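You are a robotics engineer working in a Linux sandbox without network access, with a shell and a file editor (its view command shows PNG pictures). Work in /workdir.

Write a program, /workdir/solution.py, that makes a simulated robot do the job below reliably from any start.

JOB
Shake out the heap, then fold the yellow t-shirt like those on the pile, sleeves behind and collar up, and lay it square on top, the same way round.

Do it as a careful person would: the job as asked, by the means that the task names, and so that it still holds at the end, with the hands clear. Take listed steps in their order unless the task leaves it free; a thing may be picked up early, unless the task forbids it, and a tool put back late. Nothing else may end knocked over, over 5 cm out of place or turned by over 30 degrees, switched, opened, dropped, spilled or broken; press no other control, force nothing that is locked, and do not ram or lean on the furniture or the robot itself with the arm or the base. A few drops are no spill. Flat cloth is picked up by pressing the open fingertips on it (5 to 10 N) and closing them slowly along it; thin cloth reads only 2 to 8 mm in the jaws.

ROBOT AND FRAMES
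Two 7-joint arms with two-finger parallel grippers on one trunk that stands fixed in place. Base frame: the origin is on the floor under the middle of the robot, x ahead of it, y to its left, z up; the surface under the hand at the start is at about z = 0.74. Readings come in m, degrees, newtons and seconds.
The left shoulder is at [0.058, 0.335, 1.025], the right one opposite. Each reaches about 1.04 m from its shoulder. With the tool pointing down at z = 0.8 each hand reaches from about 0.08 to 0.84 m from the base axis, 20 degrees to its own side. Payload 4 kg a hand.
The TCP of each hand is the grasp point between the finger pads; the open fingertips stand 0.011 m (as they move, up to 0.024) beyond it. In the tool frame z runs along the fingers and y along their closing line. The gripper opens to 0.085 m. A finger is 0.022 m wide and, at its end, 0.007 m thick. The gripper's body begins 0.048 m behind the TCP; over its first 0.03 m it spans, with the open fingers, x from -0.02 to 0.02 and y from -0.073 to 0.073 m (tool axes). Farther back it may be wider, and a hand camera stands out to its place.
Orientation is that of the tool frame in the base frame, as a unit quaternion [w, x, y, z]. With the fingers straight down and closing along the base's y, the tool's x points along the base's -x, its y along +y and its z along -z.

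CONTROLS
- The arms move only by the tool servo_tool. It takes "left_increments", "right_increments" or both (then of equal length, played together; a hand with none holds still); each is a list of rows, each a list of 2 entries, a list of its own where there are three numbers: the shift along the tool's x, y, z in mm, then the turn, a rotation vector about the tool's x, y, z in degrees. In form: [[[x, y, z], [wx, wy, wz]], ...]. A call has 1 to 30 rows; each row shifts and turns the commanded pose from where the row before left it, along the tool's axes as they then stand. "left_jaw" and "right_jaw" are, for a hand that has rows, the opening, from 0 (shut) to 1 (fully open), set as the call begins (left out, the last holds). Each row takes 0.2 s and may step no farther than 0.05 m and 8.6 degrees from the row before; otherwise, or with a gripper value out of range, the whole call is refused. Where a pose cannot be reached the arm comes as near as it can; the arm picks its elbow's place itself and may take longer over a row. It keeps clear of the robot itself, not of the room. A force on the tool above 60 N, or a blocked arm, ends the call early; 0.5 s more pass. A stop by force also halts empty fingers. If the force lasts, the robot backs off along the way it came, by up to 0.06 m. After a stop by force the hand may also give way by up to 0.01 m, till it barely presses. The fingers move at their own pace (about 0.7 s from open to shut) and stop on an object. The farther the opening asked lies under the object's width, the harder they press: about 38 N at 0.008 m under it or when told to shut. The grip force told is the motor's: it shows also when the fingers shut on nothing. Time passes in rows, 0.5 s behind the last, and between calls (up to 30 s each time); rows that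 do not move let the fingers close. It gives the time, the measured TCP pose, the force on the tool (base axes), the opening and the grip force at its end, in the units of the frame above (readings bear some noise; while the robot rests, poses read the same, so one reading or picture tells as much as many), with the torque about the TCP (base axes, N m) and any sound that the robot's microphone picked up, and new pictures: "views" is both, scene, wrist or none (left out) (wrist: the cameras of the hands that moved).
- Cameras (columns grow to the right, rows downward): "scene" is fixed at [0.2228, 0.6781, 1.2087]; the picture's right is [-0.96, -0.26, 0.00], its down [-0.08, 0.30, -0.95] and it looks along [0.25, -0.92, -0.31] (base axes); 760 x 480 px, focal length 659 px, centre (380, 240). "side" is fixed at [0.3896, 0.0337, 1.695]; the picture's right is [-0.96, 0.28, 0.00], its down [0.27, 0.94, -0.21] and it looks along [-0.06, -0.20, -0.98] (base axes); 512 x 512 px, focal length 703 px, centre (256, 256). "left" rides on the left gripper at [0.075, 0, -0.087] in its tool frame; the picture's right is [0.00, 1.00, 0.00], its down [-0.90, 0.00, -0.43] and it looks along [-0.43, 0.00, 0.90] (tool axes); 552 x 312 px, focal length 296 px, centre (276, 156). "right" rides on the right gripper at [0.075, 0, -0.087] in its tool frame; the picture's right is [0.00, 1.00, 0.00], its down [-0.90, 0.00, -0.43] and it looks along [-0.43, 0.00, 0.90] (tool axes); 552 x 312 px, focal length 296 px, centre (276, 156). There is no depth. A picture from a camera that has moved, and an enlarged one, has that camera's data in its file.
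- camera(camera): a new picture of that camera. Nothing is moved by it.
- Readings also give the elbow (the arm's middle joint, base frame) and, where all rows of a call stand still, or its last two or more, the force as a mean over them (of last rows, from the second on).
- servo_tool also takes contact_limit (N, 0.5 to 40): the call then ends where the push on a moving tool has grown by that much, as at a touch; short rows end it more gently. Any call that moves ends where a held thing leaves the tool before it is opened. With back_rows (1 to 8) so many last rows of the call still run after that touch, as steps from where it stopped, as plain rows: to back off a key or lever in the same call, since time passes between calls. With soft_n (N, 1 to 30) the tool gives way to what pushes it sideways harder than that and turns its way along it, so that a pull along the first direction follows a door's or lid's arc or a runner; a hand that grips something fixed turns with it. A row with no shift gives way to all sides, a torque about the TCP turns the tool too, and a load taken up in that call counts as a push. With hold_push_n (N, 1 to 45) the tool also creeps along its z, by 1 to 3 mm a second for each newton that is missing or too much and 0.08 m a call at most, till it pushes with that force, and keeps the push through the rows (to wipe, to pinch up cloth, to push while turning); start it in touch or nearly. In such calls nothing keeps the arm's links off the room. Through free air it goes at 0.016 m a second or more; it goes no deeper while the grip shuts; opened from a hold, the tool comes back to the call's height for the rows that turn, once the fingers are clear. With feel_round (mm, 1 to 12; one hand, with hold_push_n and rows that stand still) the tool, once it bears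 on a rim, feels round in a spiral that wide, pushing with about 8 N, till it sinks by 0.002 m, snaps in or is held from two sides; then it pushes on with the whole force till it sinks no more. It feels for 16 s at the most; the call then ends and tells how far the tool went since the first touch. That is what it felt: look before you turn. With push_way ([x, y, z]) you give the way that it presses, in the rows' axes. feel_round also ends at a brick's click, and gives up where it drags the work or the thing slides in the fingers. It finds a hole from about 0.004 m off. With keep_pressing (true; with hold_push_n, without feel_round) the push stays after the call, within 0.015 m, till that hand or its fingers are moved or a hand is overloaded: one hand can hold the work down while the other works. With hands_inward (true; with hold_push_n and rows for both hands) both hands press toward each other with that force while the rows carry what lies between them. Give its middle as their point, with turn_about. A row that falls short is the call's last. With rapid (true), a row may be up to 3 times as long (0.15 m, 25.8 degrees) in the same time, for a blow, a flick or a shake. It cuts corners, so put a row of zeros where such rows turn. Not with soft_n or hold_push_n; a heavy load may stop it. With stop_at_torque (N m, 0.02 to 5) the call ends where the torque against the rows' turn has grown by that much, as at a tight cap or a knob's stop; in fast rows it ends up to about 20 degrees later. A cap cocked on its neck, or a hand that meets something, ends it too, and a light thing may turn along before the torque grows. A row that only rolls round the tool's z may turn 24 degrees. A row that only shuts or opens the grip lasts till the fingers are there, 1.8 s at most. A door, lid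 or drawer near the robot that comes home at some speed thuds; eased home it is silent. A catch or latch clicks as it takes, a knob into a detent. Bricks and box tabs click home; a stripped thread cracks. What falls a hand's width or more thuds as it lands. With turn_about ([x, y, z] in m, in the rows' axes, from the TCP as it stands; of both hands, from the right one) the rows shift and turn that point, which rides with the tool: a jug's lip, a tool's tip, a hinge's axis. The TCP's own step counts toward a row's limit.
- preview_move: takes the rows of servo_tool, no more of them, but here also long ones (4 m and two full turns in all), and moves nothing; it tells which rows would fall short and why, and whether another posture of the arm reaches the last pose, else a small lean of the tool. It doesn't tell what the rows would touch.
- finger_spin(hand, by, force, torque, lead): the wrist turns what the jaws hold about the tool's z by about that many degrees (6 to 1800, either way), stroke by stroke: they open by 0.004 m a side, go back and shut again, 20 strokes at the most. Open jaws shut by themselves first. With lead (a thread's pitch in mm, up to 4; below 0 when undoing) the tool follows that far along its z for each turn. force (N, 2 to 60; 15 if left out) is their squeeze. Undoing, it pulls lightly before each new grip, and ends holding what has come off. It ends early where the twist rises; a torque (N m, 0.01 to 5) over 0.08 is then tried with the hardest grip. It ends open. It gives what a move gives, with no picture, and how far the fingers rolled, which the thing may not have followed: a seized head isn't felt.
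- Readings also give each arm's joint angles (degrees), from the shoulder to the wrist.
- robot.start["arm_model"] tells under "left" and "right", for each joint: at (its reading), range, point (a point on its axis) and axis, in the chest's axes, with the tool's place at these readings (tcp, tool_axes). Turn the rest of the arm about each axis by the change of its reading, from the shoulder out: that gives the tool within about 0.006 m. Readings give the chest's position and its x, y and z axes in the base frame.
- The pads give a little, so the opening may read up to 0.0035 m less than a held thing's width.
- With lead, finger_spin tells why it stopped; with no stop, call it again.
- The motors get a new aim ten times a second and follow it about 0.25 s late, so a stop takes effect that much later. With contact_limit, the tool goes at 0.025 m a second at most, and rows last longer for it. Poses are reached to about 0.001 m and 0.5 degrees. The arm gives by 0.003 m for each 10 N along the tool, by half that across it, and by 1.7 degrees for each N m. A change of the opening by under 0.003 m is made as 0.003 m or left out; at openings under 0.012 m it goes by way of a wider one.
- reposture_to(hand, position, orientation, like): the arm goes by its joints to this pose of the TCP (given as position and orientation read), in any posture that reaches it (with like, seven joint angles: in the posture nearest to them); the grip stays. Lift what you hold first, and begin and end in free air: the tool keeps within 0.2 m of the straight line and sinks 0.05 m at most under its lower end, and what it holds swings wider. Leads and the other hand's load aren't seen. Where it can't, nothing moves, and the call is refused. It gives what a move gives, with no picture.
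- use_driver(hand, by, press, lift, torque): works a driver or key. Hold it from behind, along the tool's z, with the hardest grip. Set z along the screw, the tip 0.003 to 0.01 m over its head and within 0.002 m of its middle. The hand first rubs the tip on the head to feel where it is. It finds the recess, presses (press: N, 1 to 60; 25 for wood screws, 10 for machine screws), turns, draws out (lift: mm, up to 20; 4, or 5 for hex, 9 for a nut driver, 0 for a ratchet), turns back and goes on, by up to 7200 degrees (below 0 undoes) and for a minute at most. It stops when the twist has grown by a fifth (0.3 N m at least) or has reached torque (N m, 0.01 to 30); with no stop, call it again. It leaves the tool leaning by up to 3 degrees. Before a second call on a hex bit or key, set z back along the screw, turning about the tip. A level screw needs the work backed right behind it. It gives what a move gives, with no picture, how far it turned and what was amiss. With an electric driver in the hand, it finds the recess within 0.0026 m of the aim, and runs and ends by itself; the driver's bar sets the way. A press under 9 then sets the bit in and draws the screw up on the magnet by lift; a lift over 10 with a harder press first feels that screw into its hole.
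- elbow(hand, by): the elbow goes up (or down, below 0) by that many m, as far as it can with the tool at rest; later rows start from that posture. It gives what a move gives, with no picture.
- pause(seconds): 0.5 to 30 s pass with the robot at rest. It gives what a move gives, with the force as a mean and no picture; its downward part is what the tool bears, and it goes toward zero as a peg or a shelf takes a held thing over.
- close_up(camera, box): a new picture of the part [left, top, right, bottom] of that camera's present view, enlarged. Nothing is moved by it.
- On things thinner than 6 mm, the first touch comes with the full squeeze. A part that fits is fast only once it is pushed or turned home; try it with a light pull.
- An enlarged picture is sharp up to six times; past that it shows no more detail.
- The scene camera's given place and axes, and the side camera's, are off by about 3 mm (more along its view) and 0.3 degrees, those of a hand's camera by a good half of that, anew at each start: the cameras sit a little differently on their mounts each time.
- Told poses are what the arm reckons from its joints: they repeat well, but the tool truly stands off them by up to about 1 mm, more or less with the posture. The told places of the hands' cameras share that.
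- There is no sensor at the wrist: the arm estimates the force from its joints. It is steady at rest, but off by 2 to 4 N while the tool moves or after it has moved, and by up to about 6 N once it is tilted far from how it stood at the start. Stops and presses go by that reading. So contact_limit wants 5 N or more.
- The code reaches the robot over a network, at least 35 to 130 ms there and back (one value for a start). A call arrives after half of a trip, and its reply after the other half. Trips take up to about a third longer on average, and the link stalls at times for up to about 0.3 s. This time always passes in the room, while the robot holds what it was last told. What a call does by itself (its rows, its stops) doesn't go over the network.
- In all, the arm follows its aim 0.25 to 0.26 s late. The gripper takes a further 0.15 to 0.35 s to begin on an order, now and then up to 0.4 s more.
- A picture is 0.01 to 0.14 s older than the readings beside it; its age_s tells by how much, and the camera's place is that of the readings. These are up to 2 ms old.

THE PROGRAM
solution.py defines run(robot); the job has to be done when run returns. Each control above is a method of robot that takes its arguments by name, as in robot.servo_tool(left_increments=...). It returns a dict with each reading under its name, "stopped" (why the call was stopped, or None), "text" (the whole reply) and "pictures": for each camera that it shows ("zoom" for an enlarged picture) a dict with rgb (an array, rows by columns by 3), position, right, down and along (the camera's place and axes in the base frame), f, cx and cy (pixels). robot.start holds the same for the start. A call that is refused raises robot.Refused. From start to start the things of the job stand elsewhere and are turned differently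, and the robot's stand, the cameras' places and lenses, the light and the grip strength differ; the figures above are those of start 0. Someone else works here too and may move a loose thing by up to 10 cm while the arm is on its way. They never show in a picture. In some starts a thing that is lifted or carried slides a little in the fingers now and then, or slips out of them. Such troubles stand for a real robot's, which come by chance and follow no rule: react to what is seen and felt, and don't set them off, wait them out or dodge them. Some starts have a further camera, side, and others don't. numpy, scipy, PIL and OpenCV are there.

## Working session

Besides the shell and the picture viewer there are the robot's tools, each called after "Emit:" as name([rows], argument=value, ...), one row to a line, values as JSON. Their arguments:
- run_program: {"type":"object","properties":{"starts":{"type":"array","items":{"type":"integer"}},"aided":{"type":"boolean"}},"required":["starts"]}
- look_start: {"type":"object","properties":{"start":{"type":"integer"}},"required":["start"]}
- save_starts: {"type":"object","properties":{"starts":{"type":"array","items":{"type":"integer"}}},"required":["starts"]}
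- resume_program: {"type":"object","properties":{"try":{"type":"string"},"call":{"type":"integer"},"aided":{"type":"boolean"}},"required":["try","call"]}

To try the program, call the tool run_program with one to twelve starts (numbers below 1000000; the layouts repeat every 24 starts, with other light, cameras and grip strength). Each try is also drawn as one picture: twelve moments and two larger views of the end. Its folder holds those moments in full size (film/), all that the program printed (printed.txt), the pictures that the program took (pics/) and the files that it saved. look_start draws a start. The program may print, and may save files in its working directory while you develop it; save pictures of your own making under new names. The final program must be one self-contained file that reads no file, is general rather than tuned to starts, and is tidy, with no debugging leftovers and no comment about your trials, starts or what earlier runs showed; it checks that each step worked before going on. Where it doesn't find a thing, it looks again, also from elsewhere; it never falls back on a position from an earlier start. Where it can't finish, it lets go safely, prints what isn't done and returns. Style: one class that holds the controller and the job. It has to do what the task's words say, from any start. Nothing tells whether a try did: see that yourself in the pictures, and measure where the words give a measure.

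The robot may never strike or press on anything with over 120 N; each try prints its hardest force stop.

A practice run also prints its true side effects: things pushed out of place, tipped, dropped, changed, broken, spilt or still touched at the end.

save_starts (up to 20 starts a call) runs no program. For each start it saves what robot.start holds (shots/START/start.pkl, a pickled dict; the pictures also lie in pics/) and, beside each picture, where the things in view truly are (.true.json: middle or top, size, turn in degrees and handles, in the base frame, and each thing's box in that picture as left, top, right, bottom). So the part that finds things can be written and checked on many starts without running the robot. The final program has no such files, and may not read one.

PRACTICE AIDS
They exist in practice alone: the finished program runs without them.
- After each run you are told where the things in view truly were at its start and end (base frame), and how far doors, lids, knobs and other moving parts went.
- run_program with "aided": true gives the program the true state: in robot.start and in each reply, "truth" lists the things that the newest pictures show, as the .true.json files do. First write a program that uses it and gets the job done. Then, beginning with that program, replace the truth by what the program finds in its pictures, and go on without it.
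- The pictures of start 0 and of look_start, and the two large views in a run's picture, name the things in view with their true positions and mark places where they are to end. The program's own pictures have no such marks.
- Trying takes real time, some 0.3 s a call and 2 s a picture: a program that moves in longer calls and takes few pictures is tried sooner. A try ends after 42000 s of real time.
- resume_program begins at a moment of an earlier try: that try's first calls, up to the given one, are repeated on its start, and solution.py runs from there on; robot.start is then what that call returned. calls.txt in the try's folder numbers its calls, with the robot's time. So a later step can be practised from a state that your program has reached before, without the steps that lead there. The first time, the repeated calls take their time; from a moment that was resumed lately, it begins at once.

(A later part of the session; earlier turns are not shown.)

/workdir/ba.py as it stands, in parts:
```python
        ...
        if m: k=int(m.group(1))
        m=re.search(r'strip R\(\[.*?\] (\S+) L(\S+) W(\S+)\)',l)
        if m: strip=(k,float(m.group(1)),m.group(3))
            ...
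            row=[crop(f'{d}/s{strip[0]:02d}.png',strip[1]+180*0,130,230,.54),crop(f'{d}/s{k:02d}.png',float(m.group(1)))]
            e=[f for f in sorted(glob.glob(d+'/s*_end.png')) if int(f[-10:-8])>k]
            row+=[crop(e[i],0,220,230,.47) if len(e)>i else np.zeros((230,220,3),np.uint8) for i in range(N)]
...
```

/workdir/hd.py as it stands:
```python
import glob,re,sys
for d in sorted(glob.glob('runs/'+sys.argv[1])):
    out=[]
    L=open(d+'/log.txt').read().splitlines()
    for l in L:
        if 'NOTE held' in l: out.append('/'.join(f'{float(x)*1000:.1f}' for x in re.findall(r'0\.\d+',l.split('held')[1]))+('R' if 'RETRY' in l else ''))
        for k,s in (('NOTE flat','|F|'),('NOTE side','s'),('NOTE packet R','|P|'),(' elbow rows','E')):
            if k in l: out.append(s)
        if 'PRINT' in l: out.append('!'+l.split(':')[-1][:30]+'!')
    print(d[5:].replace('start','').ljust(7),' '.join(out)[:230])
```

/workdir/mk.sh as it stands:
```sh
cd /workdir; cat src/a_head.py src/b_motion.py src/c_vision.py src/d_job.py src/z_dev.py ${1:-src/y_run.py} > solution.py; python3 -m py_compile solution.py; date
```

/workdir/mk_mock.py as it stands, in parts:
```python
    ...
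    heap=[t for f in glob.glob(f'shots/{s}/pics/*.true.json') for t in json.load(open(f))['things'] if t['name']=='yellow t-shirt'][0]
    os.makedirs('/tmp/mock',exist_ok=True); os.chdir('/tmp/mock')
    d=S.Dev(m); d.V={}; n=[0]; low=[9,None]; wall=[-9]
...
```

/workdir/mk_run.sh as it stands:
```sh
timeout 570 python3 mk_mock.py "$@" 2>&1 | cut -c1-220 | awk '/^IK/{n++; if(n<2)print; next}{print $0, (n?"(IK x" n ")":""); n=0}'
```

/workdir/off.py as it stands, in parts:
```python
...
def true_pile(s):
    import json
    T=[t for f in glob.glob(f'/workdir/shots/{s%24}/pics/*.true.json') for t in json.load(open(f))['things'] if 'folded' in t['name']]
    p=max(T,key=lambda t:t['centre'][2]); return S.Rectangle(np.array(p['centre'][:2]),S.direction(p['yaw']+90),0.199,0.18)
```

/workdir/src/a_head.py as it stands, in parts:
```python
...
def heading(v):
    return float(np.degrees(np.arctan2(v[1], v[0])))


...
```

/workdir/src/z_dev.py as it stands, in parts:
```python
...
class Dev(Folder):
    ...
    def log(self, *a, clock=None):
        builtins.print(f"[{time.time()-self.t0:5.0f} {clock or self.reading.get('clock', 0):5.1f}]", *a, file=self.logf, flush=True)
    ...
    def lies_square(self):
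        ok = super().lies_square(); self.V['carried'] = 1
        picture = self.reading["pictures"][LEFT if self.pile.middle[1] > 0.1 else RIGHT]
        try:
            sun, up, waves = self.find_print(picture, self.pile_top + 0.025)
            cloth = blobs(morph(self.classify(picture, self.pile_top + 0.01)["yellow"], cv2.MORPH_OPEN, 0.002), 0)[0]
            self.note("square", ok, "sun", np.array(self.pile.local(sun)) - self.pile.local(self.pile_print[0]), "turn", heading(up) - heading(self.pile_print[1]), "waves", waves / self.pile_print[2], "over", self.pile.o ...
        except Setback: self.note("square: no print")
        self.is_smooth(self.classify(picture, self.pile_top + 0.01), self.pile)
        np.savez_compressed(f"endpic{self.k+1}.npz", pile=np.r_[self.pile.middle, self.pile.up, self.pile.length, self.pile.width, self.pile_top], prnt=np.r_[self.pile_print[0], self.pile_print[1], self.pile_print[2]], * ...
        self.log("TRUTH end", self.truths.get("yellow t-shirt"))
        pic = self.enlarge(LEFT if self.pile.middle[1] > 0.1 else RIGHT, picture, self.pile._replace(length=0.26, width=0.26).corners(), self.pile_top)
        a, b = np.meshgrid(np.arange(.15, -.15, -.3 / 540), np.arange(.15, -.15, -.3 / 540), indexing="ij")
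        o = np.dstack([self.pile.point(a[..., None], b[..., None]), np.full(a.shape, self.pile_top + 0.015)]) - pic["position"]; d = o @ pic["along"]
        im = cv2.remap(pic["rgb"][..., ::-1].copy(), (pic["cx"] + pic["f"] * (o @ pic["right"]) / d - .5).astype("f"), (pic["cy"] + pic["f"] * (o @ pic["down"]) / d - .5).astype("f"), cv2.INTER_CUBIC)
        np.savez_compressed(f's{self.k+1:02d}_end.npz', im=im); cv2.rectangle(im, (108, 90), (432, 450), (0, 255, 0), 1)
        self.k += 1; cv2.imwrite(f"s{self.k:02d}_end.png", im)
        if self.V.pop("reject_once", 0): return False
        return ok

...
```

```bash
cd /workdir; python3 - <<'E'
import off,solution as S
for s in range(24):
    T=off.true_pile(s); print(s,T.middle.round(3),round(S.heading(T.up)),end=' | ')
E
echo; sh mk.sh; (sh mk_run.sh 0 1 2 3 4 5 6 7 8 9 10 11 > /tmp/a.txt &  sh mk_run.sh 12 13 14 15 16 17 18 19 20 21 22 23 > /tmp/b.txt; wait); cat /tmp/a.txt /tmp/b.txt
```

```text
0 [ 0.44  -0.271] -25 | 1 [ 0.409 -0.268] 22 | 2 [ 0.489 -0.303] 12 | 3 [ 0.631 -0.268] -21 | 4 [ 0.566 -0.266] -5 | 5 [ 0.624 -0.517] 13 | 6 [ 0.457 -0.295] -7 | 7 [ 0.592 -0.201] -15 | 8 [ 0.582 -0.26 ] -10 | 9 [ 0.648 -0.341] 20 | 10 [ 0.629 -0.23 ] 10 | 11 [ 0.588 -0.276] -33 | 12 [ 0.538 -0.252] -1 | 13 [ 0.558 -0.279] 11 | 14 [0.659 0.026] -24 | 15 [ 0.585 -0.197] 15 | 16 [ 0.557 -0.315] -9 | 17 [ 0.492 -0.182] -9 | 18 [ 0.567 -0.262] -1 | 19 [ 0.636 -0.222] -13 | 20 [ 0.472 -0.19 ] 1 | 21 [ 0.512 -0.292] 31 | 22 [ 0.661 -0.295] -3 | 23 [ 0.574 -0.309] 1 | 
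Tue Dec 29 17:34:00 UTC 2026
Traceback (most recent call last): 
  File "/workdir/mk_mock.py", line 60, in <module> 
    P=[eval(l.split('PINCH')[1]) for l in L if 'PINCH' in l] 
       ~~~~^^^^^^^^^^^^^^^^^^^^^ 
  File "<string>", line 1 
    {'l': ([0.417, 0.046], 0, 0), 'r': ([0.522, -0.1],[    5  [    5   8.2] #9 servo_tool rows=7 {'rapid': True} | l 0.4147 0.0502 0.8675 E 0.06 0.34 1.40 F 0.0 0.0 0.0 w 30.0 | r 0.5252 -0.1035 0.8675 E 0.06 -0.34 1.40  
                                                                   ^^^^^^^ 
SyntaxError: invalid syntax. Perhaps you forgot a comma? 
Traceback (most recent call last): 
  File "/workdir/mk_mock.py", line 60, in <module> 
    P=[eval(l.split('PINCH')[1]) for l in L if 'PINCH' in l] 
       ~~~~^^^^^^^^^^^^^^^^^^^^^ 
  File "<string>", line 1 
    {'l': ([0.417, 0.046], 0, 0), 'r': ([0.522, -0.1],[    5  [    5   8.2] #9 servo_tool rows=7 {'rapid': True} | l 0.4147 0.0502 0.8675 E 0.06 0.34 1.40 F 0.0 0.0 0.0 w 30.0 | r 0.5252 -0.1035 0.8675 E 0.06 -0.34 1.40  
                                                                   ^^^^^^^ 
SyntaxError: invalid syntax. Perhaps you forgot a comma? 
```

```bash
cd /workdir; sed -i "s#os.makedirs('/tmp/mock',exist_ok=True); os.chdir('/tmp/mock')#os.makedirs(f'/tmp/mock/{s}',exist_ok=True); os.chdir(f'/tmp/mock/{s}')#" mk_mock.py; (sh mk_run.sh 0 1 2 3 4 5 6 7 8 9 10 11 > /tmp/a.txt &  sh mk_run.sh 12 13 14 15 16 17 18 19 20 21 22 23 > /tmp/b.txt; wait); cat /tmp/a.txt /tmp/b.txt; grep -v "^\[.*\] #" runs/018_start14/log.txt | grep -v TRUTH | cut -c1-230 | head -70
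```

```text
0 ok 120 -135 9 gap 0.02 (1, 'right') wall -0.017 2 0:0/0:0 0:0/0:0 0:0/0:0 0:0/0:0 0:0/0:0 0:0/0:0 BY None draw 0.02 0 
1 ok 119 -135 13 gap 0.024 (5, 'right') wall -0.02 2 0:0/0:0 0:0/0:0 0:0/0:0 0:0/0:0 0:0/0:0 0:0/0:0 BY None draw 0.04 0 
2 ok 120 -135 11 gap 0.035 (1, 'right') wall -0.047 1 0:0/0:0 0:0/0:0 0:0/0:12 0:0/0:0 0:0/0:0 0:0/0:0 BY None draw 0.12 0 
3 ok 121 -135 5 gap 0.024 (5, 'right') wall -0.047 1 0:0/0:0 0:0/0:0 0:0/0:12 0:0/0:0 0:0/0:0 0:0/0:0 BY None draw 0.12 0 
4 ok 121 -145 4 gap 0.012 (1, 'right') wall -0.034 3 0:0/0:0 0:3/0:0 0:0/0:21 0:0/0:0 0:0/0:0 0:0/0:0 BY None draw 0.12 0 
5 ok 122 145 12 gap 0.015 (1, 'right') wall -0.038 4 0:12/0:0 0:0/0:0 0:0/0:0 0:0/10:24 0:0/0:0 0:0/0:0 BY None draw 0.12 0 
6 ok 119 -135 13 gap 0.014 (1, 'right') wall -0.012 2 0:0/0:0 0:0/0:0 0:0/0:0 0:0/0:0 0:0/0:0 0:0/0:0 BY None draw 0.02 0 
7 ok 122 -145 4 gap 0.018 (1, 'right') wall -0.032 3 0:0/0:0 0:9/0:0 0:0/0:18 0:0/0:0 0:0/0:0 0:0/0:0 BY None draw 0.12 0 
8 ok 120 -135 4 gap 0.024 (1, 'right') wall -0.048 1 0:0/0:3 0:0/0:0 0:0/0:15 0:0/0:0 0:0/0:0 0:0/0:0 BY None draw 0.12 0 
9 ok 119 -135 12 gap 0.032 (1, 'right') wall -0.016 3 0:0/0:0 0:0/0:0 0:0/0:18 0:0/0:0 0:0/0:0 0:0/0:0 BY None draw 0.12 0 
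10 ok 120 -135 7 gap 0.032 (1, 'right') wall -0.019 6 0:0/0:0 0:0/0:0 0:0/0:0 0:0/0:0 0:0/0:0 0:0/0:0 BY None draw 0.1 0 
11 ok 121 -135 14 gap 0.032 (1, 'right') wall -0.025 2 0:0/0:0 0:0/0:0 0:0/0:0 0:0/0:0 0:0/0:0 0:0/0:0 BY None draw 0.04 0 
12 ok 120 -135 7 gap 0.02 (1, 'right') wall -0.038 2 0:0/0:0 0:0/0:0 0:0/0:0 0:0/0:0 0:0/0:0 0:0/0:0 BY None draw 0.08 0 
13 ok 119 -135 14 gap 0.019 (1, 'right') wall -0.014 6 0:0/0:0 0:0/0:0 0:0/0:0 0:0/0:0 0:0/0:0 0:0/0:0 BY None draw 0.02 0 
14 ok 146 160 4 gap 0.005 (2, 'right') wall -0.041 2 0:0/-60:45 30:45/0:6 0:0 0:6 0:0 0:21 0:18/0:0 0:0/0:21 BY None draw 0.12 2 
15 ok 120 -135 5 gap 0.032 (1, 'right') wall -0.035 6 0:0/0:0 0:0/0:0 0:0/0:0 0:0/0:0 0:0/0:0 0:0/0:0 BY None draw 0.1 0 
16 ok 123 -145 8 gap 0.01 (1, 'right') wall -0.032 3 0:0/0:0 0:0/0:0 0:0/-10:18 0:0/0:0 0:0/0:0 0:0/0:0 BY None draw 0.12 0 
17 ok 120 -135 3 gap 0.024 (5, 'right') wall -0.027 1 0:0/0:0 0:0/0:0 0:0/0:0 0:0/0:0 0:0/0:0 0:0/0:0 BY None draw 0.04 0 
18 ok 120 -135 5 gap 0.014 (1, 'right') wall -0.047 1 0:0/0:0 0:0/0:0 0:0/0:12 0:0/0:0 0:0/0:0 0:0/0:0 BY None draw 0.08 0 
19 ok 121 -145 4 gap 0.032 (1, 'right') wall -0.032 3 0:0/-10:9 0:6/0:0 0:0/0:18 0:0/0:0 0:0/0:0 0:0/0:0 BY None draw 0.12 0 
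20 ok 120 -135 4 gap 0.018 (1, 'right') wall -0.039 1 0:0/0:0 0:0/0:0 0:0/0:0 0:0/0:0 0:0/0:0 0:0/0:0 BY None draw 0.1 0 
21 ok 120 -135 14 gap 0.042 (1, 'left') wall -0.021 6 0:0/0:0 0:0/0:0 0:0/0:0 0:0/0:0 0:0/0:0 0:0/0:0 BY None draw 0.04 0 
22 ok 120 -135 12 gap 0.021 (1, 'right') wall -0.016 3 0:0/0:0 0:0/0:0 0:0/0:18 0:0/0:0 0:0/0:0 0:0/0:0 BY None draw 0.12 0 
23 ok 120 -135 11 gap 0.031 (5, 'right') wall -0.027 2 0:0/0:0 0:0/0:0 0:0/0:0 0:0/0:0 0:0/0:0 0:0/0:0 BY None draw 0.06 0 
[    0   0.0] NOTE variant {'attempts': 1, 'SLEEVE_GRIP': 0.042, 'HALF_ROLLS': (0, 0), 'CREASE_SHIFT': 0.007, 'relay': [(0, 14)]}
[   84  23.9] NOTE 0.41 0.964 -0.238 0.824 R([0.66  0.025] -24.4 L0.184 W0.173) 0.787 0.417 R([0.65  0.357] 160.0 L0.385 W0.285) [160, 155, 165, 170]
[  113  31.9] NOTE hem None
[  113  31.9] PINCH {'l': ([0.58, 0.401], 0, 0), 'r': ([0.721, 0.283], 60, 42)}
[  385  41.5] NOTE held [0.0041, 0.0019] 
[  820  50.5] NOTE span 0.424
[ 1269  68.0] NOTE hem R([0.556 0.412] -167.9 L0.273 W0.285)
[ 1269  68.0] PINCH {'r': ([0.696, 0.321], 10, 45), 'l': ([0.649, 0.557], 0, 0)}
[ 1390  76.0] NOTE held [0.0029, 0.0029] 
[ 1511  80.5] NOTE span 0.25
[ 1908 100.1] NOTE hem R([0.658 0.347] 161.6 L0.385 W0.278)
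[ 1908 100.1] NOTE flat R([0.657 0.343] 162.9 L0.385 W0.278) call 41
[ 1908 100.1] NOPLAN the arms have no room (0, 0) {'r': ([0.52, 0.23], [0.54, 0.35]), 'l': ([0.79, 0.17], [0.81, 0.27])}
[ 1908 100.1] PINCH {'l': ([0.515, 0.23], 0, 0)}
[ 2021 106.7] NOTE held [0.0036] 
[ 2172 115.9] PINCH {'l': ([0.789, 0.174], 0, 9)}
[ 2390 126.9] NOTE held [0.0029] 
[ 2534 136.2] NOTE side R([0.657 0.34 ] 162.8 L0.385 W0.278) strip R([0.673 0.372] 153.6 L0.384 W0.246) call 61
[ 2534 136.2] NOPLAN the cloth is out of reach (0, 0) {'l': ([0.61, 0.53], [0.56, 0.41]), 'r': ([0.86, 0.4], [0.84, 0.34])}
[ 2534 136.2] PINCH {'l': ([0.608, 0.528], 0, 0)}
[ 2647 143.2] NOTE held [0.0031] 
[ 2861 152.1] PINCH {'l': ([0.86, 0.408], 0, 21)}
[ 2966 159.7] NOTE held [0.0019] 
[ 3120 170.2] PINCH {'l': ([0.63, 0.442], 0, 0)}
[ 3253 176.9] NOTE held [0.0031] 
[ 3453 185.5] NOTE side R([0.657 0.345] 163.0 L0.385 W0.278) strip R([0.657 0.345] 162.1 L0.385 W0.177) call 91
[ 3453 185.5] NOTE draw 0.12
[ 3453 185.5] PINCH {'r': ([0.491, 0.332], 0, 18), 'l': ([0.536, 0.447], 0, 0)}
[ 3938 197.0] NOTE held [0.0036, 0.0024] 
[ 4185 204.3] NOTE NECK 0>0 last ahead -21 z 32 [0.0024, 0.0036]
[ 4319 212.4] NOTE pile R([0.661 0.025] -24.5 L0.185 W0.173) call 102
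[ 4335 216.9] NOTE packet fit R([0.633 0.341] -9.2 L0.186 W0.187) 0.004
[ 4335 216.9] NOTE packet R([0.64  0.341] -8.7 L0.193 W0.188)
[ 4335 216.9] PINCH {'l': ([0.57, 0.429], 0, 0), 'r': ([0.548, 0.278], 0, 15)}
[ 4511 225.0] NOTE held [0.006, 0.0036] 
[ 5051 243.0] NOTE square False sun [0.002 0.018] turn 2.7 waves 0.937 over 0.025
[ 5051 243.0] NOTE smooth 0.036
[ 5055 243.0] NOTE relay 0 14
[ 5055 243.0] PINCH {'l': ([0.617, 0.128], 0, 0), 'r': ([0.554, -0.01], 0, 0)}
[ 5284 252.3] NOTE held [0.006, 0.0036] 
[ 5737 268.7] NOTE smooth 0.112
[ 5737 268.7] NOTE square False sun [-0.004  0.012] turn -0.008 waves 0.861 over 0.016
[ 5737 268.7] NOTE smooth 0.112
[ 5740 268.7] Traceback (most recent call last):
  File "solution.py", line 1330, in dev_run
    d.work(V.get("attempts", 3))
    ~~~~~~^^^^^^^^^^^^^^^^^^^^^^
  File "solution.py", line 1167, in work
    self.stack(self.fold_in_half(view, shirt), attempt == attempts)
    ~~~~~~~~~~^^^^^^^^^^^^^^^^^^^^^^^^^^^^^^^^^^^^^^^^^^^^^^^^^^^^^
  File "solution.py", line 1226, in stack
    try: super().stack(*a)
         ~~~~~~~~~~~~~^^^^
  File "solution.py", line 1151, in stack
    raise GiveUp("the shirt lies on the pile, but not neatly")
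<run_path>.GiveUp: the shirt lies on the pile, but not neatly
```

```bash
cd /workdir; for r in 013_start0 014_start0; do echo == $r; grep -E "^[A-Z_]+ = [-0-9(]" runs/$r/solution.py | tr '\n' ';' | sed 's/ *#[^;]*;/; /g' | cut -c1-900; echo; sed -n '/def turn_over/,/def lies_square/p' runs/$r/solution.py | head -110; done | cut -c1-200 | awk '!s[$0]++'; grep -h "NOTE variant" runs/013_*/log.txt runs/014_*/log.txt | cut -c26-200; python3 hd.py '013_*' '014_*' '018_*' | head -50
```

```text
== 013_start0
TABLE_Z = 0.74;TIP = 0.024; OPEN = 0.085;CELL = 0.002; FARTHEST = 0.965; EMPTY = 0.0005; PUSH = 7.0; SPREAD_BITE = 0.03; SIDE_BITE = 0.026; HALF_BITE = 0.03; CREASE_BITE = 0.028; SIDE_ALLOWANCE = 0.00

    def turn_over(self, choices, crease, way, bite, height=0.004, landing=0.012):
        """Pinch the cloth and lay it over a crease, given by its middle and the way across it.
        Of the choices, each a list of one or two points, the first that the arms can take on is pinched.
        """
        def goal(point):
            beyond = (crease - point) @ way
            return point + way * max(2 * beyond - bite / 2, beyond + bite / 2)
        plan = next(filter(None, (self.share_out(points, way, [goal(point) for point in points]) for points in choices)), None)
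        if not plan:
            raise Setback("the fold is out of reach")
        starts = self.pinch(plan[0], way, plan[1], bite, crease + 0.2 * way, height)
        middle = np.mean(list(starts.values()), axis=0)
        ends = {hand: goal(point) + 0.002 * unit(point - middle) for hand, point in starts.items()}
        radius = {hand: distance(starts[hand], ends[hand]) / 2 for hand in starts}
        self.lead([({hand: starts[hand] + (ends[hand] - starts[hand]) * (1 - np.cos(angle)) / 2 for hand in starts},
                    {hand: height + (landing - height) * angle / np.pi + 0.95 * radius[hand] * np.sin(angle) for hand in starts})
                   for angle in np.linspace(0, np.pi, 7 + int(max(radius.values()) / 0.025))[1:]])
        self.let_go(0.012 * way)
    def fold_side(self, view, shirt, side):
        """Fold one side with its sleeve onto the back, then whatever still sticks out beyond the crease."""
        crease, out = self.pile.width / 2 + SIDE_ALLOWANCE, side * across(shirt.up)
        along, aside = shirt.local(MAP[view["shirt"]])
        armhole, corner = (shirt.point(at, side * min((side * aside[abs(along - at) < 0.005]).max() - SIDE_BITE / 2, shirt.width / 2 + 0.017))
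                           for at in (shirt.length / 2 - ARMHOLE, 0.018 - shirt.length / 2))
        choices = [[armhole, corner], [armhole]]
        for _ in range(4):
            try:
                self.turn_over(choices, shirt.point(0, side * crease), -out, SIDE_BITE)
            except Setback as setback:
                print("Looking at the side anew:", setback)
                self.let_go()
            before, view = view, self.look()
            shirt = self.follow(shirt, before["shirt"], view["shirt"], lambda along, aside: side * aside < 0.06)
            out = side * across(shirt.up)
            if ((MAP[view["shirt"]] - shirt.middle) @ out).max() < crease + 0.012:
                return view, shirt
            choices = [[tip(view["shirt"], out, 0.006) - out * (SIDE_BITE / 2 - 0.002)]]
        raise Setback("a side does not stay folded")
    def fold_in_half(self, view, shirt):
        """Lay the shoulders over onto the hem, so that the front with the collar comes on top."""
        strip = fit_rectangle(view["shirt"], shirt.up)
        if abs(strip.width - self.pile.width) > 0.03 or abs(strip.length - shirt.length) > 0.03:
            raise Setback("the sides are not folded to the pile's width")
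        along, aside = strip.local(MAP[view["shirt"]])
        out = strip.width / 2 - 0.022
        left, middle, right = (strip.point(along[abs(aside - at) < 0.008].max() - HALF_BITE / 2 - 0.002, at) for at in (out, 0, -out))
        self.turn_over([[left, right], [middle]], strip.point(strip.length * (0.5 - UPPER_SHARE), 0), -strip.up, HALF_BITE, 0.008, 0.02)
        return -strip.up
    # ------------------------------------------------------------------ stacking
    def find_packet(self, up):
        """The folded shirt on the table, measured from its crease; up is roughly the way to its collar."""
        view = self.look()
        packet = fit_rectangle(view["shirt"], up)
        if (area(view["blue"]) < 0.002 or packet.up @ up < 0.95 or abs(packet.length - self.pile.length) > 0.04
                or abs(packet.width - self.pile.width) > 0.035 or packet.outside(outline(view["shirt"])).max() > 0.03):
            raise Setback("the shirt is not folded like those on the pile")
        along, aside = packet.local(outline(view["shirt"]))
        edge = (abs(aside) < packet.width / 2 - 0.015) & (along < 0)
        slant, offset = np.polyfit(aside[edge], along[edge], 1)
        band = aside[abs(along - offset - 0.028) < 0.012]
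        up, side = unit(packet.up - slant * across(packet.up)), (band.max() + band.min()) / 2
        length = np.clip(packet.length, self.pile.length - 0.005, self.pile.length + 0.03)
        return Rectangle(packet.point(offset + slant * side, side) + up * length / 2, up, length, np.ptp(band))
    def carry(self, packet, floor, target, level):
        """Lift the folded shirt by its crease and lay it on a target, collar first; floor and level are the heights under the two."""
        end = (CREASE_BITE - packet.length) / 2
        start = end + packet.length + 0.015
        for asides in ((packet.width / 2 - 0.018, 0.018 - packet.width / 2), (0.0,)):
            plan = self.share_out([packet.point(end, aside) for aside in asides], packet.up, [target.point(start, aside) for aside in asides])
            if plan:
                break
        else:
            raise Setback("the pile is out of reach")
        points = self.pinch(plan[0], packet.up, plan[1], CREASE_BITE, packet.middle, floor + 0.008)
        def over_target(along):
            return {hand: target.point(packet.local(point)[0] - end + along, packet.local(point)[1]) for hand, point in points.items()}
        high = packet.length + max(floor, level) + 0.035
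        self.lead([(points, high)])
        if len(points) == 2:
            self.lead(self.swing(points, np.mean(list(over_target(start).values()), axis=0), bearing(over_target(start)), (high, high)))
            self.twist = {hand: twist + heading(target.up) - heading(packet.up) for hand, twist in self.twist.items()}
            self.lead([(over_target(start), high)])
        self.lead([(over_target(start), level + packet.length), (over_target(end + 0.035), level + 0.05), (over_target(end), level + 0.018)], 0.025)
        self.let_go(opening=0.024)
    def lies_square(self):
== 014_start0
TABLE_Z = 0.74;TIP = 0.024; OPEN = 0.085;CELL = 0.002; FARTHEST = 0.965; EMPTY = 0.0005; PUSH = 7.0; SPREAD_BITE = 0.03; SIDE_BITE = 0.026; HALF_BITE = 0.03; CREASE_BITE = 0.028; ARMHOLE_TUCK = 0.0; H
        Of the choices, each a list of one or two points, the first that the arms can take on is pinched. Returns its number of points.
        starts = self.pinch(plan[0], way, plan[1], bite, np.mean(list(plan[1].values()), axis=0) + 0.1 * way, height)
        self.let_go(STROKE * way)
        return len(starts)
        """Fold one side onto the back by the hem's corner and the sleeve, then whatever still sticks out beyond the pile's width."""
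        half = self.pile.width / 2
        marks = [0.018 - shirt.length / 2, shirt.length / 2 - ARMHOLE]
        crease = np.c_[marks, side * (half - np.array([HEM_TUCK, ARMHOLE_TUCK]))]
        marks = marks[::ORDER]
        for turn in range(5):
            along, aside = shirt.local(MAP[view["shirt"]])
            if marks:
                points = [shirt.point(at, side * min((side * aside[abs(along - at) < 0.008]).max() - SIDE_BITE / 2, shirt.width / 2 + SLEEVE_GRIP))
                          for at in marks]
            elif (side * aside).max() > half + 0.012:
                points = [tip(view["shirt"], side * across(shirt.up), 0.006) - side * across(shirt.up) * (SIDE_BITE / 2 - 0.002)]
            else:
            if turn == 4:
            low, high = shirt.points(crease)
                marks = marks[self.turn_over([points, points[:1]], low, -side * across(unit(high - low)), SIDE_BITE):]
    def carry(self, packet):
        """Lift the folded shirt by the two ends of its crease and lay it on the pile, collar first."""
        end, level = (CREASE_BITE - packet.length) / 2, self.pile_top - TABLE_Z
        grips = np.array([(end, side * (packet.width / 2 - 0.018)) for side in (1, -1)])
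        plan = self.share_out(packet.points(grips), packet.up, self.pile.points(grips))
        points = self.pinch(plan[0], packet.up, plan[1], CREASE_BITE, packet.middle, 0.008)
        def over_pile(beyond):
            return {hand: self.pile.point(*packet.local(point + beyond * packet.up)) for hand, point in points.items()}
        high, start = packet.length + level + 0.035, over_pile(packet.length + DRAG)
        self.lead(self.swing(points, np.mean(list(start.values()), axis=0), bearing(start), (high, high)))
        self.lead([(start, level + packet.length), (over_pile(0.035), level + 0.05), (over_pile(0), level + 0.018)], 0.025)
t {'attempts': 1}
t {'attempts': 1, 'SIDE_ALLOWANCE': 0.008}
t {'attempts': 1}
t {'attempts': 1, 'reject_once': 1}
t {'attempts': 1}
t {'attempts': 1, 'SIDE_ALLOWANCE': 0.012}
t {'attempts': 1}
t {'attempts': 1}
t {'attempts': 1, 'SIDE_ALLOWANCE': 0.008}
t {'attempts': 1}
t {'attempts': 1, 'SIDE_ALLOWANCE': 0.008}
t {'attempts': 1, 'toss_first': 1}
t {'attempts': 1, 'SLEEVE_GRIP': 0.045}
t {'attempts': 1, 'STROKE': 0.025}
t {'attempts': 1, 'STROKE': 0.025, 'ARMHOLE_TUCK': 0.004}
t {'attempts': 1}
t {'attempts': 1, 'STROKE': 0.025}
t {'attempts': 1, 'ARMHOLE_TUCK': 0.004}
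t {'attempts': 2, 'reject_once': 1}
t {'attempts': 1, 'STROKE': 0.025, 'ARMHOLE_TUCK': 0.004}
t {'attempts': 1, 'STROKE': 0.025}
t {'attempts': 1}
t {'attempts': 1, 'ARMHOLE_TUCK': 0.004}
t {'attempts': 2, 'STROKE': 0.025, 'reject_once': 1}
013_0   3.6/3.6 3.6/3.2 |F| 1.6/2.3 3.6 s 5.9/2.0 s 4.0/1.6 |P| 5.2/5.9
013_1   4.0/3.6 2.9/3.2 |F| 2.9/3.2 4.0 s 6.1/2.9 s 2.5/2.9 |P| 7.2/4.0 ![ 4810 217.8] PRINT The shirt ! 6.5/4.3 ! the shirt is not folded like !
013_10  4.1/4.1 4.1/4.3 2.7/4.3 4.3/4.9 3.5/2.4 |F| 6.5/4.3 s 1.9/4.9 s 4.9/4.3R |P| 6.7/6.7
013_11  3.9/3.6 4.5/3.1 |F| 2.5/3.1 s 3.6/2.0 s 3.6/1.7 |P| 6.7/4.8 ![ 4676 197.5] PRINT The shirt ! 5.9/3.6 ! the shirt is not folded like !
013_14  4.3/1.9 2.9/3.6 |F| 3.6 3.6 s 4.1 3.1 s 2.4/1.7 |P| 5.5/6.0 ![ 4685 217.9] PRINT The shirt ! 5.3/4.8 |P| 6.7/4.8
013_15  3.2/3.6 3.2/3.6 4.0/4.4 4.0/4.0 3.6/3.6 |F| 2.4/4.4 s 2.8/3.2 s 4.8/4.0R |P| 4.0/2.4 ![ 6293 308.2] PRINT The shirt ! 4.8/2.4 ! the shirt is not folded like !
013_17  3.9/3.6 2.5/2.8 |F| 3.1/2.0 s 3.9/2.0 s 2.0/2.8 |P| 4.5/3.6
013_19  4.5/3.5 3.5/4.0 |F| 3.5/4.0 s ! a hand does not get to the cl! 4.0 3.2 2.4 s 1.9/4.5R |P| 6.1/4.0
013_22  3.6/4.3 3.6/3.2 |F| 7.2/4.0 s 4.3/3.2 s 4.3/2.0 |P| 6.8/4.9 ![ 4870 200.7] PRINT The shirt ! 5.2/5.9 ! the shirt is not folded like !
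013_5   4.4/3.6 2.7/3.6 |F| 4.0/2.3 s 3.6/3.2 s 1.7/2.3 |P| 4.4 ![ 4036 186.3] PRINT The shirt ! ! the cloth is not in the finge!
013_7   3.2/3.2 3.6/4.4 3.6/4.4 4.0/2.9 3.6/2.0 4.0/4.0 2.9/4.4 |F| 4.0/3.2 s 4.4/3.6 s 3.6/2.3 |P| 6.8/6.8 ![ 7450 387.7] PRINT The shirt ! 7.2/2.3 |P| 6.4/3.6
013_9   3.9 3.1/3.9 3.6/3.9 3.1/3.1 3.1/3.9 3.9/3.6 3.9/3.6 3.9/3.6 4.7/3.6 3.1/3.6 2.3/2.9 ! the cloth is not in the finge! 4.4/3.6 2.9/3.6 4.4/3.6 3.9/3.6 4.4/3.9 3.6/2.3
```

```bash
cd /workdir; sed -n '/def stations/,/def level_stance/p;/def pinch/,/def let_go/p' runs/014_start0/solution.py | head -75; grep -A9 "NOTE packet R" runs/018_start15/log.txt | cut -c1-200; grep -A9 "NOTE packet R" runs/014_start15/log.txt | cut -c1-200
```

```text
    def stations(self, points, height, twist, tilts=None):
        """A station for each hand over its point. A pair turns with the line between its points and splays when close."""
        result = {}
        for hand, point in points.items():
            yaw, tilt = bearing(points) + twist[hand], np.array((tilts or {}).get(hand, (0, 0)), float)
            if len(points) == 2:
                inward, free = points[OTHER[hand]] - point, direction(yaw)
                splay = np.clip((0.23 - np.linalg.norm(inward)) * 160, 0, 16) * (unit(inward) @ free)
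                tilt += free * np.sign(splay) * max(abs(splay) - max(np.sign(splay) * tilt @ free, 0), 0)
            result[hand] = (above(point, height[hand] if isinstance(height, dict) else height), yaw, tilt)
        return result

    def lead(self, course, step=0.04):
        """Move the hands through a course of (points, height[, tilts])."""
        stations = [self.stations(points, height, self.twist, *tilts) for points, height, *tilts in course]
        arrived = self.travel({hand: [each[hand] for each in stations] for hand in stations[0]}, step)
        self.check_hold()
        if not arrived:
            raise Setback("a move was cut short")

    @staticmethod
    def level_stance(hand, point, closing):
    def pinch(self, points, closing, goals, bite, inside, height=0.004):
        """Press each hand's open fingertips on the cloth at its point and shut them along a plane vector.

        A hand that stays empty tries again a little nearer to the point inside. Returns the points that are held.
        """
        self.twist, tilts = self.plan_grips(points, closing, goals)
        routes = {hand: [station] for hand, station in self.stations(points, height + 0.1, self.twist, tilts).items()}
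        for hand in set(HANDS) - set(points):
            routes[hand] = [self.park_pose(hand, points[OTHER[hand]][1])]
        self.approach(routes, dict.fromkeys(points, bite))
        self.lead([(points, height + rise, tilts) for rise in (0.03, 0.01, 0.0)])
        points, empty = dict(points), list(points)
        for attempt in range(3):
            if attempt:
                steps = {hand: 0.011 * unit(inside - points[hand]) for hand in empty}
                points.update({hand: points[hand] + step for hand, step in steps.items()})
                self.nudge({hand: [np.r_[step * share, rise] for share, rise in ((0, 0.02), (0, 0.03), (1, 0.03), (1, 0.02), (1, 0.01), (1, 0.004))]
                            for hand, step in steps.items()}, dict.fromkeys(empty, bite))
            self.stand(empty, 3, hold_push_n=PUSH)
            self.stand(empty, 2, dict.fromkeys(empty, 0.0), hold_push_n=PUSH)
            empty = [hand for hand in empty if self.is_empty(hand)]
            if not empty:
                break
        self.holding = set(points)
        self.check_hold()
        return points

    def let_go(self, stroke=(0, 0), opening=0.018):
    def pinch(self, points, closing, *a, **k):
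        st = {h: self.level_stance(h, p, closing) for h, p in points.items()}
        self.log("PINCH", {h[0]: (points[h].round(3).tolist(), round(float(l - heading(closing))), round(float(np.linalg.norm(t)))) for h, (l, t) in st.items()})
        self.show("look", points.values(), again=True)
        r = super().pinch(points, closing, *a, **k)
        self.note("held", [self.reading[h + "_width"] for h in r], "RETRY" * any(distance(r[h], points[h]) > 1e-4 for h in r))
        return r
    def show(self, name, points=(), again=False):
        self.k += not again; view = self.view
        img = cv2.resize(view["image"][..., ::-1], None, fx=2, fy=2, interpolation=cv2.INTER_CUBIC)
        px = lambda p: tuple((cell_of(p[:2])[::-1] * 2 + 0.5).round().astype(int).tolist())
        cs, _ = cv2.findContours(view["shirt"].astype(np.uint8), cv2.RETR_LIST, cv2.CHAIN_APPROX_NONE)
        cv2.drawContours(img, [c * 2 for c in cs], -1, (255, 0, 255), 1)
        for p in points: cv2.circle(img, px(p), 6, (0, 0, 255), 2)
        t = self.truths.get("yellow t-shirt")
        if t:
            for p, s in zip(t["own_corners"] + [t["neck"]], "HhSsN"): cv2.putText(img, s, px(np.array(p) + [-0.006, 0.006, 0]), 0, 0.6, (255, 255, 0), 2)
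            if not again: self.log("TRUTH", self.k, {k: v for k, v in t.items() if k not in ("name", "corners")})
        c = (cell_of(MAP[view["shirt"]].min(0) / 2 + MAP[view["shirt"]].max(0) / 2)[::-1] * 2).tolist()
        if not again: np.savez_compressed(f"s{self.k:02d}.npz", shirt=view["shirt"], blue=view["blue"], light=(view.get("light", view["shirt"]) * morph(view["shirt"], cv2.MORPH_DILATE, 0.01)).astype(np.float16))
        cv2.imwrite(f"s{self.k:02d}.png", cv2.getRectSubPix(img, (540, 540), tuple(c)))
    def lies_square(self):
        ok = super().lies_square()
        picture = self.reading["pictures"][LEFT if self.pile.middle[1] > 0.1 else RIGHT]
        try:
[ 5023 258.4] NOTE packet R([0.527 0.196] 46.0 L0.193 W0.167)
[ 5023 258.4] PINCH {'l': ([0.423, 0.182], 0, 0), 'r': ([0.517, 0.091], 0, 0)}
[ 5032 262.2] #118 servo_tool rows=7 {'rapid': True} | l 0.4171 0.1881 0.8698 E 0.21 0.39 1.41 F -0.4 1.1 -0.8 w 27.6 | r 0.5206 0.0846 0.8675 E 0.33 -0.12 1.27 F -0.2 0.9 -1.5 w 27.6 
[ 5055 263.6] #119 servo_tool rows=4 {} | l 0.4169 0.1881 0.7716 E 0.30 0.31 1.37 F 0.3 2.2 3.8 w 27.6 | r 0.5207 0.0853 0.7726 E 0.35 -0.10 1.23 F -0.6 -0.5 7.6 w 28.0 
[ 5100 264.8] #120 servo_tool rows=3 {'hold_push_n': 7.0} | l 0.4168 0.1875 0.7707 E 0.30 0.31 1.37 F 0.4 2.4 5.6 w 27.6 | r 0.5208 0.0853 0.7727 E 0.35 -0.10 1.23 F -0.6 -0.5 7.2 w 28.0 
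[ 5312 269.1] #121 servo_tool rows=2 {'hold_push_n': 7.0} | l 0.4181 0.1880 0.7712 E 0.30 0.31 1.37 F 0.8 2.3 7.0 w 4.8 | r 0.5212 0.0855 0.7729 E 0.35 -0.10 1.23 F 0.2 -0.4 7.1 w 3.2 
[ 5312 269.1] NOTE held [0.0048, 0.0032] 
[ 5397 272.0] #122 servo_tool rows=8 {} | l 0.4766 0.2465 1.0380 E 0.13 0.42 1.43 F 0.0 1.5 -1.0 w 4.8 | r 0.5750 0.1417 1.0342 E 0.33 -0.13 1.28 F -1.0 1.5 -1.4 w 2.4 
[ 5514 276.1] #123 servo_tool rows=13 {} | l 0.6876 -0.0922 1.0366 E 0.40 0.23 1.25 F 0.2 2.2 -0.5 w 4.4 | r 0.7189 -0.2364 1.0355 E 0.39 -0.31 1.28 F -0.2 1.4 -0.7 w 2.4 
[ 5667 280.2] #124 servo_tool rows=14 {} | l 0.4903 -0.1433 0.8333 E 0.39 0.22 1.27 F 1.6 1.5 0.3 w 4.4 | r 0.5225 -0.2854 0.8317 E 0.33 -0.31 1.35 F -1.0 0.9 -0.4 w 2.4 
[ 4678 179.6] NOTE packet R([0.617 0.249] 42.8 L0.190 W0.160)
[ 4678 179.6] PINCH {'l': ([0.515, 0.239], 0, 0), 'r': ([0.599, 0.148], -20, 9)}
[ 4692 183.8] #76 servo_tool rows=7 {'rapid': True} | l 0.5115 0.2437 0.8681 E 0.25 0.17 1.36 F 0.0 1.7 -0.3 w 27.6 | r 0.5994 0.1420 0.8648 E 0.35 -0.07 1.19 F -0.9 -0.3 -0.6 w 27.6 
[ 4724 185.2] #77 servo_tool rows=4 {} | l 0.5118 0.2436 0.7705 E 0.32 0.16 1.31 F -0.2 3.2 7.1 w 28.0 | r 0.6001 0.1413 0.7686 E 0.36 -0.06 1.15 F -0.2 -1.5 5.2 w 28.0 
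[ 4773 186.3] #78 servo_tool rows=3 {'hold_push_n': 7.0} | l 0.5114 0.2435 0.7707 E 0.32 0.16 1.31 F -0.2 2.7 6.2 w 27.6 | r 0.6004 0.1417 0.7683 E 0.36 -0.06 1.15 F 0.1 -1.5 6.2 w 28.0 
[ 5069 192.1] #79 servo_tool rows=2 {'hold_push_n': 7.0} | l 0.5126 0.2441 0.7713 E 0.32 0.16 1.31 F 1.9 2.4 7.8 w 7.2 | r 0.6003 0.1427 0.7692 E 0.35 -0.06 1.15 F -0.3 -0.9 7.0 w 2.4 
[ 5069 192.1] NOTE held [0.0072, 0.0024] 
[ 5219 194.8] #80 servo_tool rows=7 {} | l 0.5112 0.2437 1.0364 E 0.17 0.19 1.41 F 1.1 1.6 -0.8 w 6.4 | r 0.6006 0.1397 1.0314 E 0.32 -0.11 1.27 F -1.8 1.8 -0.2 w 2.4 
[ 5343 197.8] #81 servo_tool rows=11 {} | l 0.6886 -0.0976 1.0332 E 0.33 0.10 1.25 F 0.8 0.8 -1.4 w 6.4 | r 0.7202 -0.2332 1.0325 E 0.39 -0.27 1.27 F -1.0 1.6 -1.8 w 2.4 
[ 5469 201.0] #82 servo_tool rows=13 {} | l 0.4915 -0.1469 0.8300 E 0.20 0.01 1.26 F 1.4 0.4 1.1 w 6.4 | r 0.5198 -0.2804 0.8272 E 0.32 -0.24 1.35 F -0.3 2.1 -1.1 w 2.4 
```

```bash
cd /workdir; cat > fw.py <<'E'
"""flare vs crease grips: fw.py glob..."""
import sys,glob,re,cv2,numpy as np
def ext(f):
    im=cv2.GaussianBlur(cv2.imread(f),(0,0),1.5).astype(np.float32)+2; l=np.log(im); y=l[...,1]-l[...,0]
    yc=np.median(y[150:220,200:340]); yw=np.median(np.r_[y[:30].ravel(),y[-30:].ravel()]); m=(y>(yc+yw)/2).astype(np.uint8)
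    m=cv2.morphologyEx(m,cv2.MORPH_OPEN,np.ones((5,5))); out=[]
    for r0,r1 in((100,280),(370,430)):
        xs=np.nonzero(m[r0:r1].any(0))[0]; out+=[(270-xs.min())/1.8,(xs.max()-270)/1.8] if len(xs) else [0,0]
    return out
for g in sys.argv[1:]:
  for d in sorted(glob.glob('runs/'+g)):
    st=0; ends=sorted(glob.glob(d+'/s*_end.png')); tag=''; n=0
    for l in open(d+'/log.txt'):
        m=re.search(r'strip R\(\[.*?\] (\S+) L(\S+) W(\S+)\)',l)
        if m: sw=m.group(3)
        m=re.search(r'NOTE packet R\(\[.*?\] (\S+) L(\S+) W(\S+)\)',l)
        if m: st=1; tag=f'sW{sw} pW{m.group(3)}'; held=''
        m=re.search(r'NOTE relay (.*)',l)
        if m: st=1; tag='   relay '+m.group(1)[:40]; held=''
        m=re.search(r'NOTE held (\[.*\])',l)
        if m and st==1: held=' '.join(f'{1e3*x:.1f}' for x in eval(m.group(1)))
        m=re.search(r'NOTE square (\w+) sun \[\s*(\S+)\s+(\S+)\s*\] turn (\S+) waves (\S+) over (\S+)',l)
        if (m or 'square: no' in l) and st and n<len(ends):
            e=ext(ends[n]); n+=1; st=0
            print(d[5:].replace('start','').ljust(7),tag.ljust(30),'grips',held.ljust(8),'top L%3.0f R%3.0f low L%3.0f R%3.0f'%tuple(e),*( (m.group(1)[0],'sun %3.0f %3.0f turn %3.0f over %2.0f'%(1e3*float(m.group(2)),1e3*float(m.group(3)),float(m.group(4)),1e3*float(m.group(6)))) if m else ()))
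E
python3 fw.py '013_*' '014_*' '017_*' '018_*'
```

```text
013_0   sW0.179 pW0.185                grips 5.2 5.9  top L104 R101 low L 93 R 91 T sun   4   9 turn   2 over 18
013_1   sW0.178 pW0.204                grips 7.2 4.0  top L114 R107 low L108 R 94 F sun   5  29 turn   1 over 29
013_10  sW0.176 pW0.180                grips 6.7 6.7  top L 96 R 96 low L 91 R 87 T sun  23   5 turn   4 over 13
013_11  sW0.174 pW0.191                grips 6.7 4.8  top L109 R108 low L 92 R 94 F sun   5  12 turn   3 over 22
013_14  sW0.174 pW0.186                grips 5.5 6.0  top L 93 R121 low L 87 R100 F sun   6  -1 turn   2 over 33
013_14  sW0.174 pW0.181                grips 6.7 4.8  top L109 R 99 low L 92 R 85
013_15  sW0.185 pW0.184                grips 4.0 2.4  top L102 R133 low L 91 R 91 F sun  22  -8 turn  -2 over 46
013_17  sW0.172 pW0.181                grips 4.5 3.6  top L103 R 86 low L 86 R 81 T sun  15  14 turn   6 over 17
013_19  sW0.169 pW0.182                grips 6.1 4.0  top L103 R102 low L 91 R 91 T sun  11  -4 turn  -1 over 17
013_22  sW0.179 pW0.184                grips 6.8 4.9  top L111 R 93 low L 94 R 87 F sun   7   7 turn   6 over 27
013_5   sW0.166 pW0.207                grips 4.4      top L112 R 98 low L 77 R 81 F sun  -1   1 turn -24 over 25
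013_7   sW0.165 pW0.177                grips 6.8 6.8  top L 91 R104 low L 92 R 84 F sun   1   7 turn  -5 over 28
013_7   sW0.165 pW0.181                grips 6.4 3.6  top L106 R129 low L 95 R109
014_0   sW0.149 pW0.157                grips 5.2 3.6  top L 91 R 93 low L 81 R 79 T sun  11  11 turn  -1 over 13
014_1   sW0.146 pW0.153                grips 6.1 6.5  top L101 R 82 low L 82 R 81 F sun   1  22 turn   2 over 15
014_10  sW0.151 pW0.161                grips 6.7 6.5  top L 91 R 86 low L 79 R 78 T sun  12   4 turn  -2 over  5
014_14  sW0.161 pW0.175                grips 6.7 3.1  top L102 R 94 low L 92 R 86
014_15  sW0.149 pW0.160                grips 7.2 2.4  top L108 R128 low L 81 R 78 F sun  19  20 turn   9 over 42
014_22  sW0.143 pW0.148                grips 6.8 3.6  top L 98 R120 low L 78 R 78 F sun   2   7 turn  -2 over 35
014_5   sW0.163 pW0.172                grips 4.8 4.8  top L 84 R107 low L 77 R 92 F sun  11   2 turn   2 over 20
014_9   sW0.144 pW0.153                grips 6.8 4.7  top L100 R 84 low L 78 R 80 T sun   5   8 turn   5 over 14
014_9   sW0.151 pW0.157                grips 3.9 3.9  top L108 R104 low L 80 R 80 F sun   1   7 turn  -1 over 23
017_0   sW0.168 pW0.195                grips 5.9 5.9  top L113 R 96 low L115 R 76 F sun  26  16 turn  -9 over 85
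017_10  sW0.175 pW0.198                grips 9.2 7.6  top L102 R100 low L104 R103 F sun  27   8 turn  -3 over 18
017_12  sW0.174 pW0.199                grips 6.0 8.8  top L112 R100 low L107 R 98 F sun  26  12 turn  -4 over 26
017_14  sW0.171 pW0.207                grips 4.3 2.4  top L132 R110 low L113 R 97
017_15  sW0.175 pW0.195                grips 7.6 8.4  top L112 R 96 low L104 R 96 F sun  15  13 turn  -5 over 24
017_19  sW0.178 pW0.178                grips 6.4 6.7  top L 97 R106 low L 77 R112 F sun  22 -16 turn   3 over 91
017_22  sW0.165 pW0.200                grips 7.6 7.2  top L107 R 96 low L100 R 77 F sun  30  11 turn   5 over 25
017_3   sW0.170 pW0.170                grips 6.7 7.0  top L105 R 98 low L 91 R 93 T sun   1   4 turn   6 over 19
017_4   sW0.167 pW0.163                grips 4.7 5.3  top L 94 R 92 low L 91 R 84 T sun   7   4 turn   3 over 15
017_5   sW0.167 pW0.179                grips 5.3 4.4  top L 94 R106 low L 81 R 94
017_7   sW0.165 pW0.188                grips 6.8 5.2  top L106 R102 low L 96 R 95 F sun  13  -1 turn  -4 over 34
017_9   sW0.174 pW0.179                grips 4.7 3.6  top L104 R 97 low L 85 R 92 T sun  24  12 turn   4 over 18
018_0   sW0.162 pW0.160                grips 5.6 4.3  top L 99 R127 low L 86 R 84 F sun   4  11 turn   0 over 40
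018_0      relay 0 0                   grips 7.6 3.6  top L103 R104 low L 92 R 93 T sun  -4  11 turn   1 over 18
018_10  sW0.170 pW0.170                grips 5.9 3.5  top L109 R142 low L 91 R 92 F sun  24   6 turn   4 over 56
018_10     relay 0 14                  grips 5.1 2.4  top L110 R138 low L 91 R 94 F sun  23   8 turn   3 over 51
018_12  sW0.168 pW0.166                grips 3.2 5.2  top L118 R 85 low L 98 R 79 F sun   8   2 turn   8 over 32
018_12     relay 0 0                   grips 3.6 6.8  top L127 R 86 low L107 R 79 F sun   1   0 turn   3 over 40
018_14  sW0.177 pW0.188                grips 6.0 3.6  top L111 R 96 low L101 R 92 F sun   2  18 turn   3 over 25
018_14     relay 0 14                  grips 6.0 3.6  top L 96 R102 low L 99 R 91 F sun  -4  12 turn  -0 over 16
018_15  sW0.165 pW0.167                grips 4.8 3.2  top L 91 R129 low L 85 R 93 F sun   2   2 turn  10 over 44
018_15     relay 0.02 0                grips 6.0 3.6  top L106 R126 low L 91 R 92 F sun  -5   8 turn  13 over 40
018_22  sW0.161 pW0.159                grips 4.9 4.3  top L121 R 84 low L 84 R 77 F sun   8  18 turn   5 over 37
018_22     relay 0 14                  grips 4.3 3.6  top L107 R 93 low L 83 R 77 F sun   4  14 turn   1 over 21
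018_3   sW0.165 pW0.161                grips 6.1 6.7  top L 99 R 96 low L 77 R 84 T sun   3   5 turn   7 over 12
018_3      relay 0.02 0                grips 6.4 4.8  top L104 R102 low L 80 R 82 T sun   2   5 turn   5 over 17
018_4   sW0.165 pW0.157                grips 5.5 2.7  top L105 R133 low L 91 R 98 F sun   3  14 turn   4 over 46
018_4      relay 0 14                  grips 4.5 3.2  top L108 R132 low L 91 R101 F sun   6  16 turn   5 over 45
018_5   sW0.169 pW0.162                grips 5.7 5.3  top L106 R 91 low L 81 R 79 F sun   5  20 turn   5 over 18
018_5      relay 0.02 0                grips 5.3 2.7  top L107 R 83 low L 91 R 81 F sun  -0  25 turn   9 over 20
018_7   sW0.162 pW0.157                grips 7.5 6.4  top L103 R 85 low L 84 R 79 T sun   9  15 turn   7 over 17
018_7      relay 0 0                   grips 6.8 5.2  top L107 R 86 low L 91 R 79 T sun   9  17 turn   6 over 20
```

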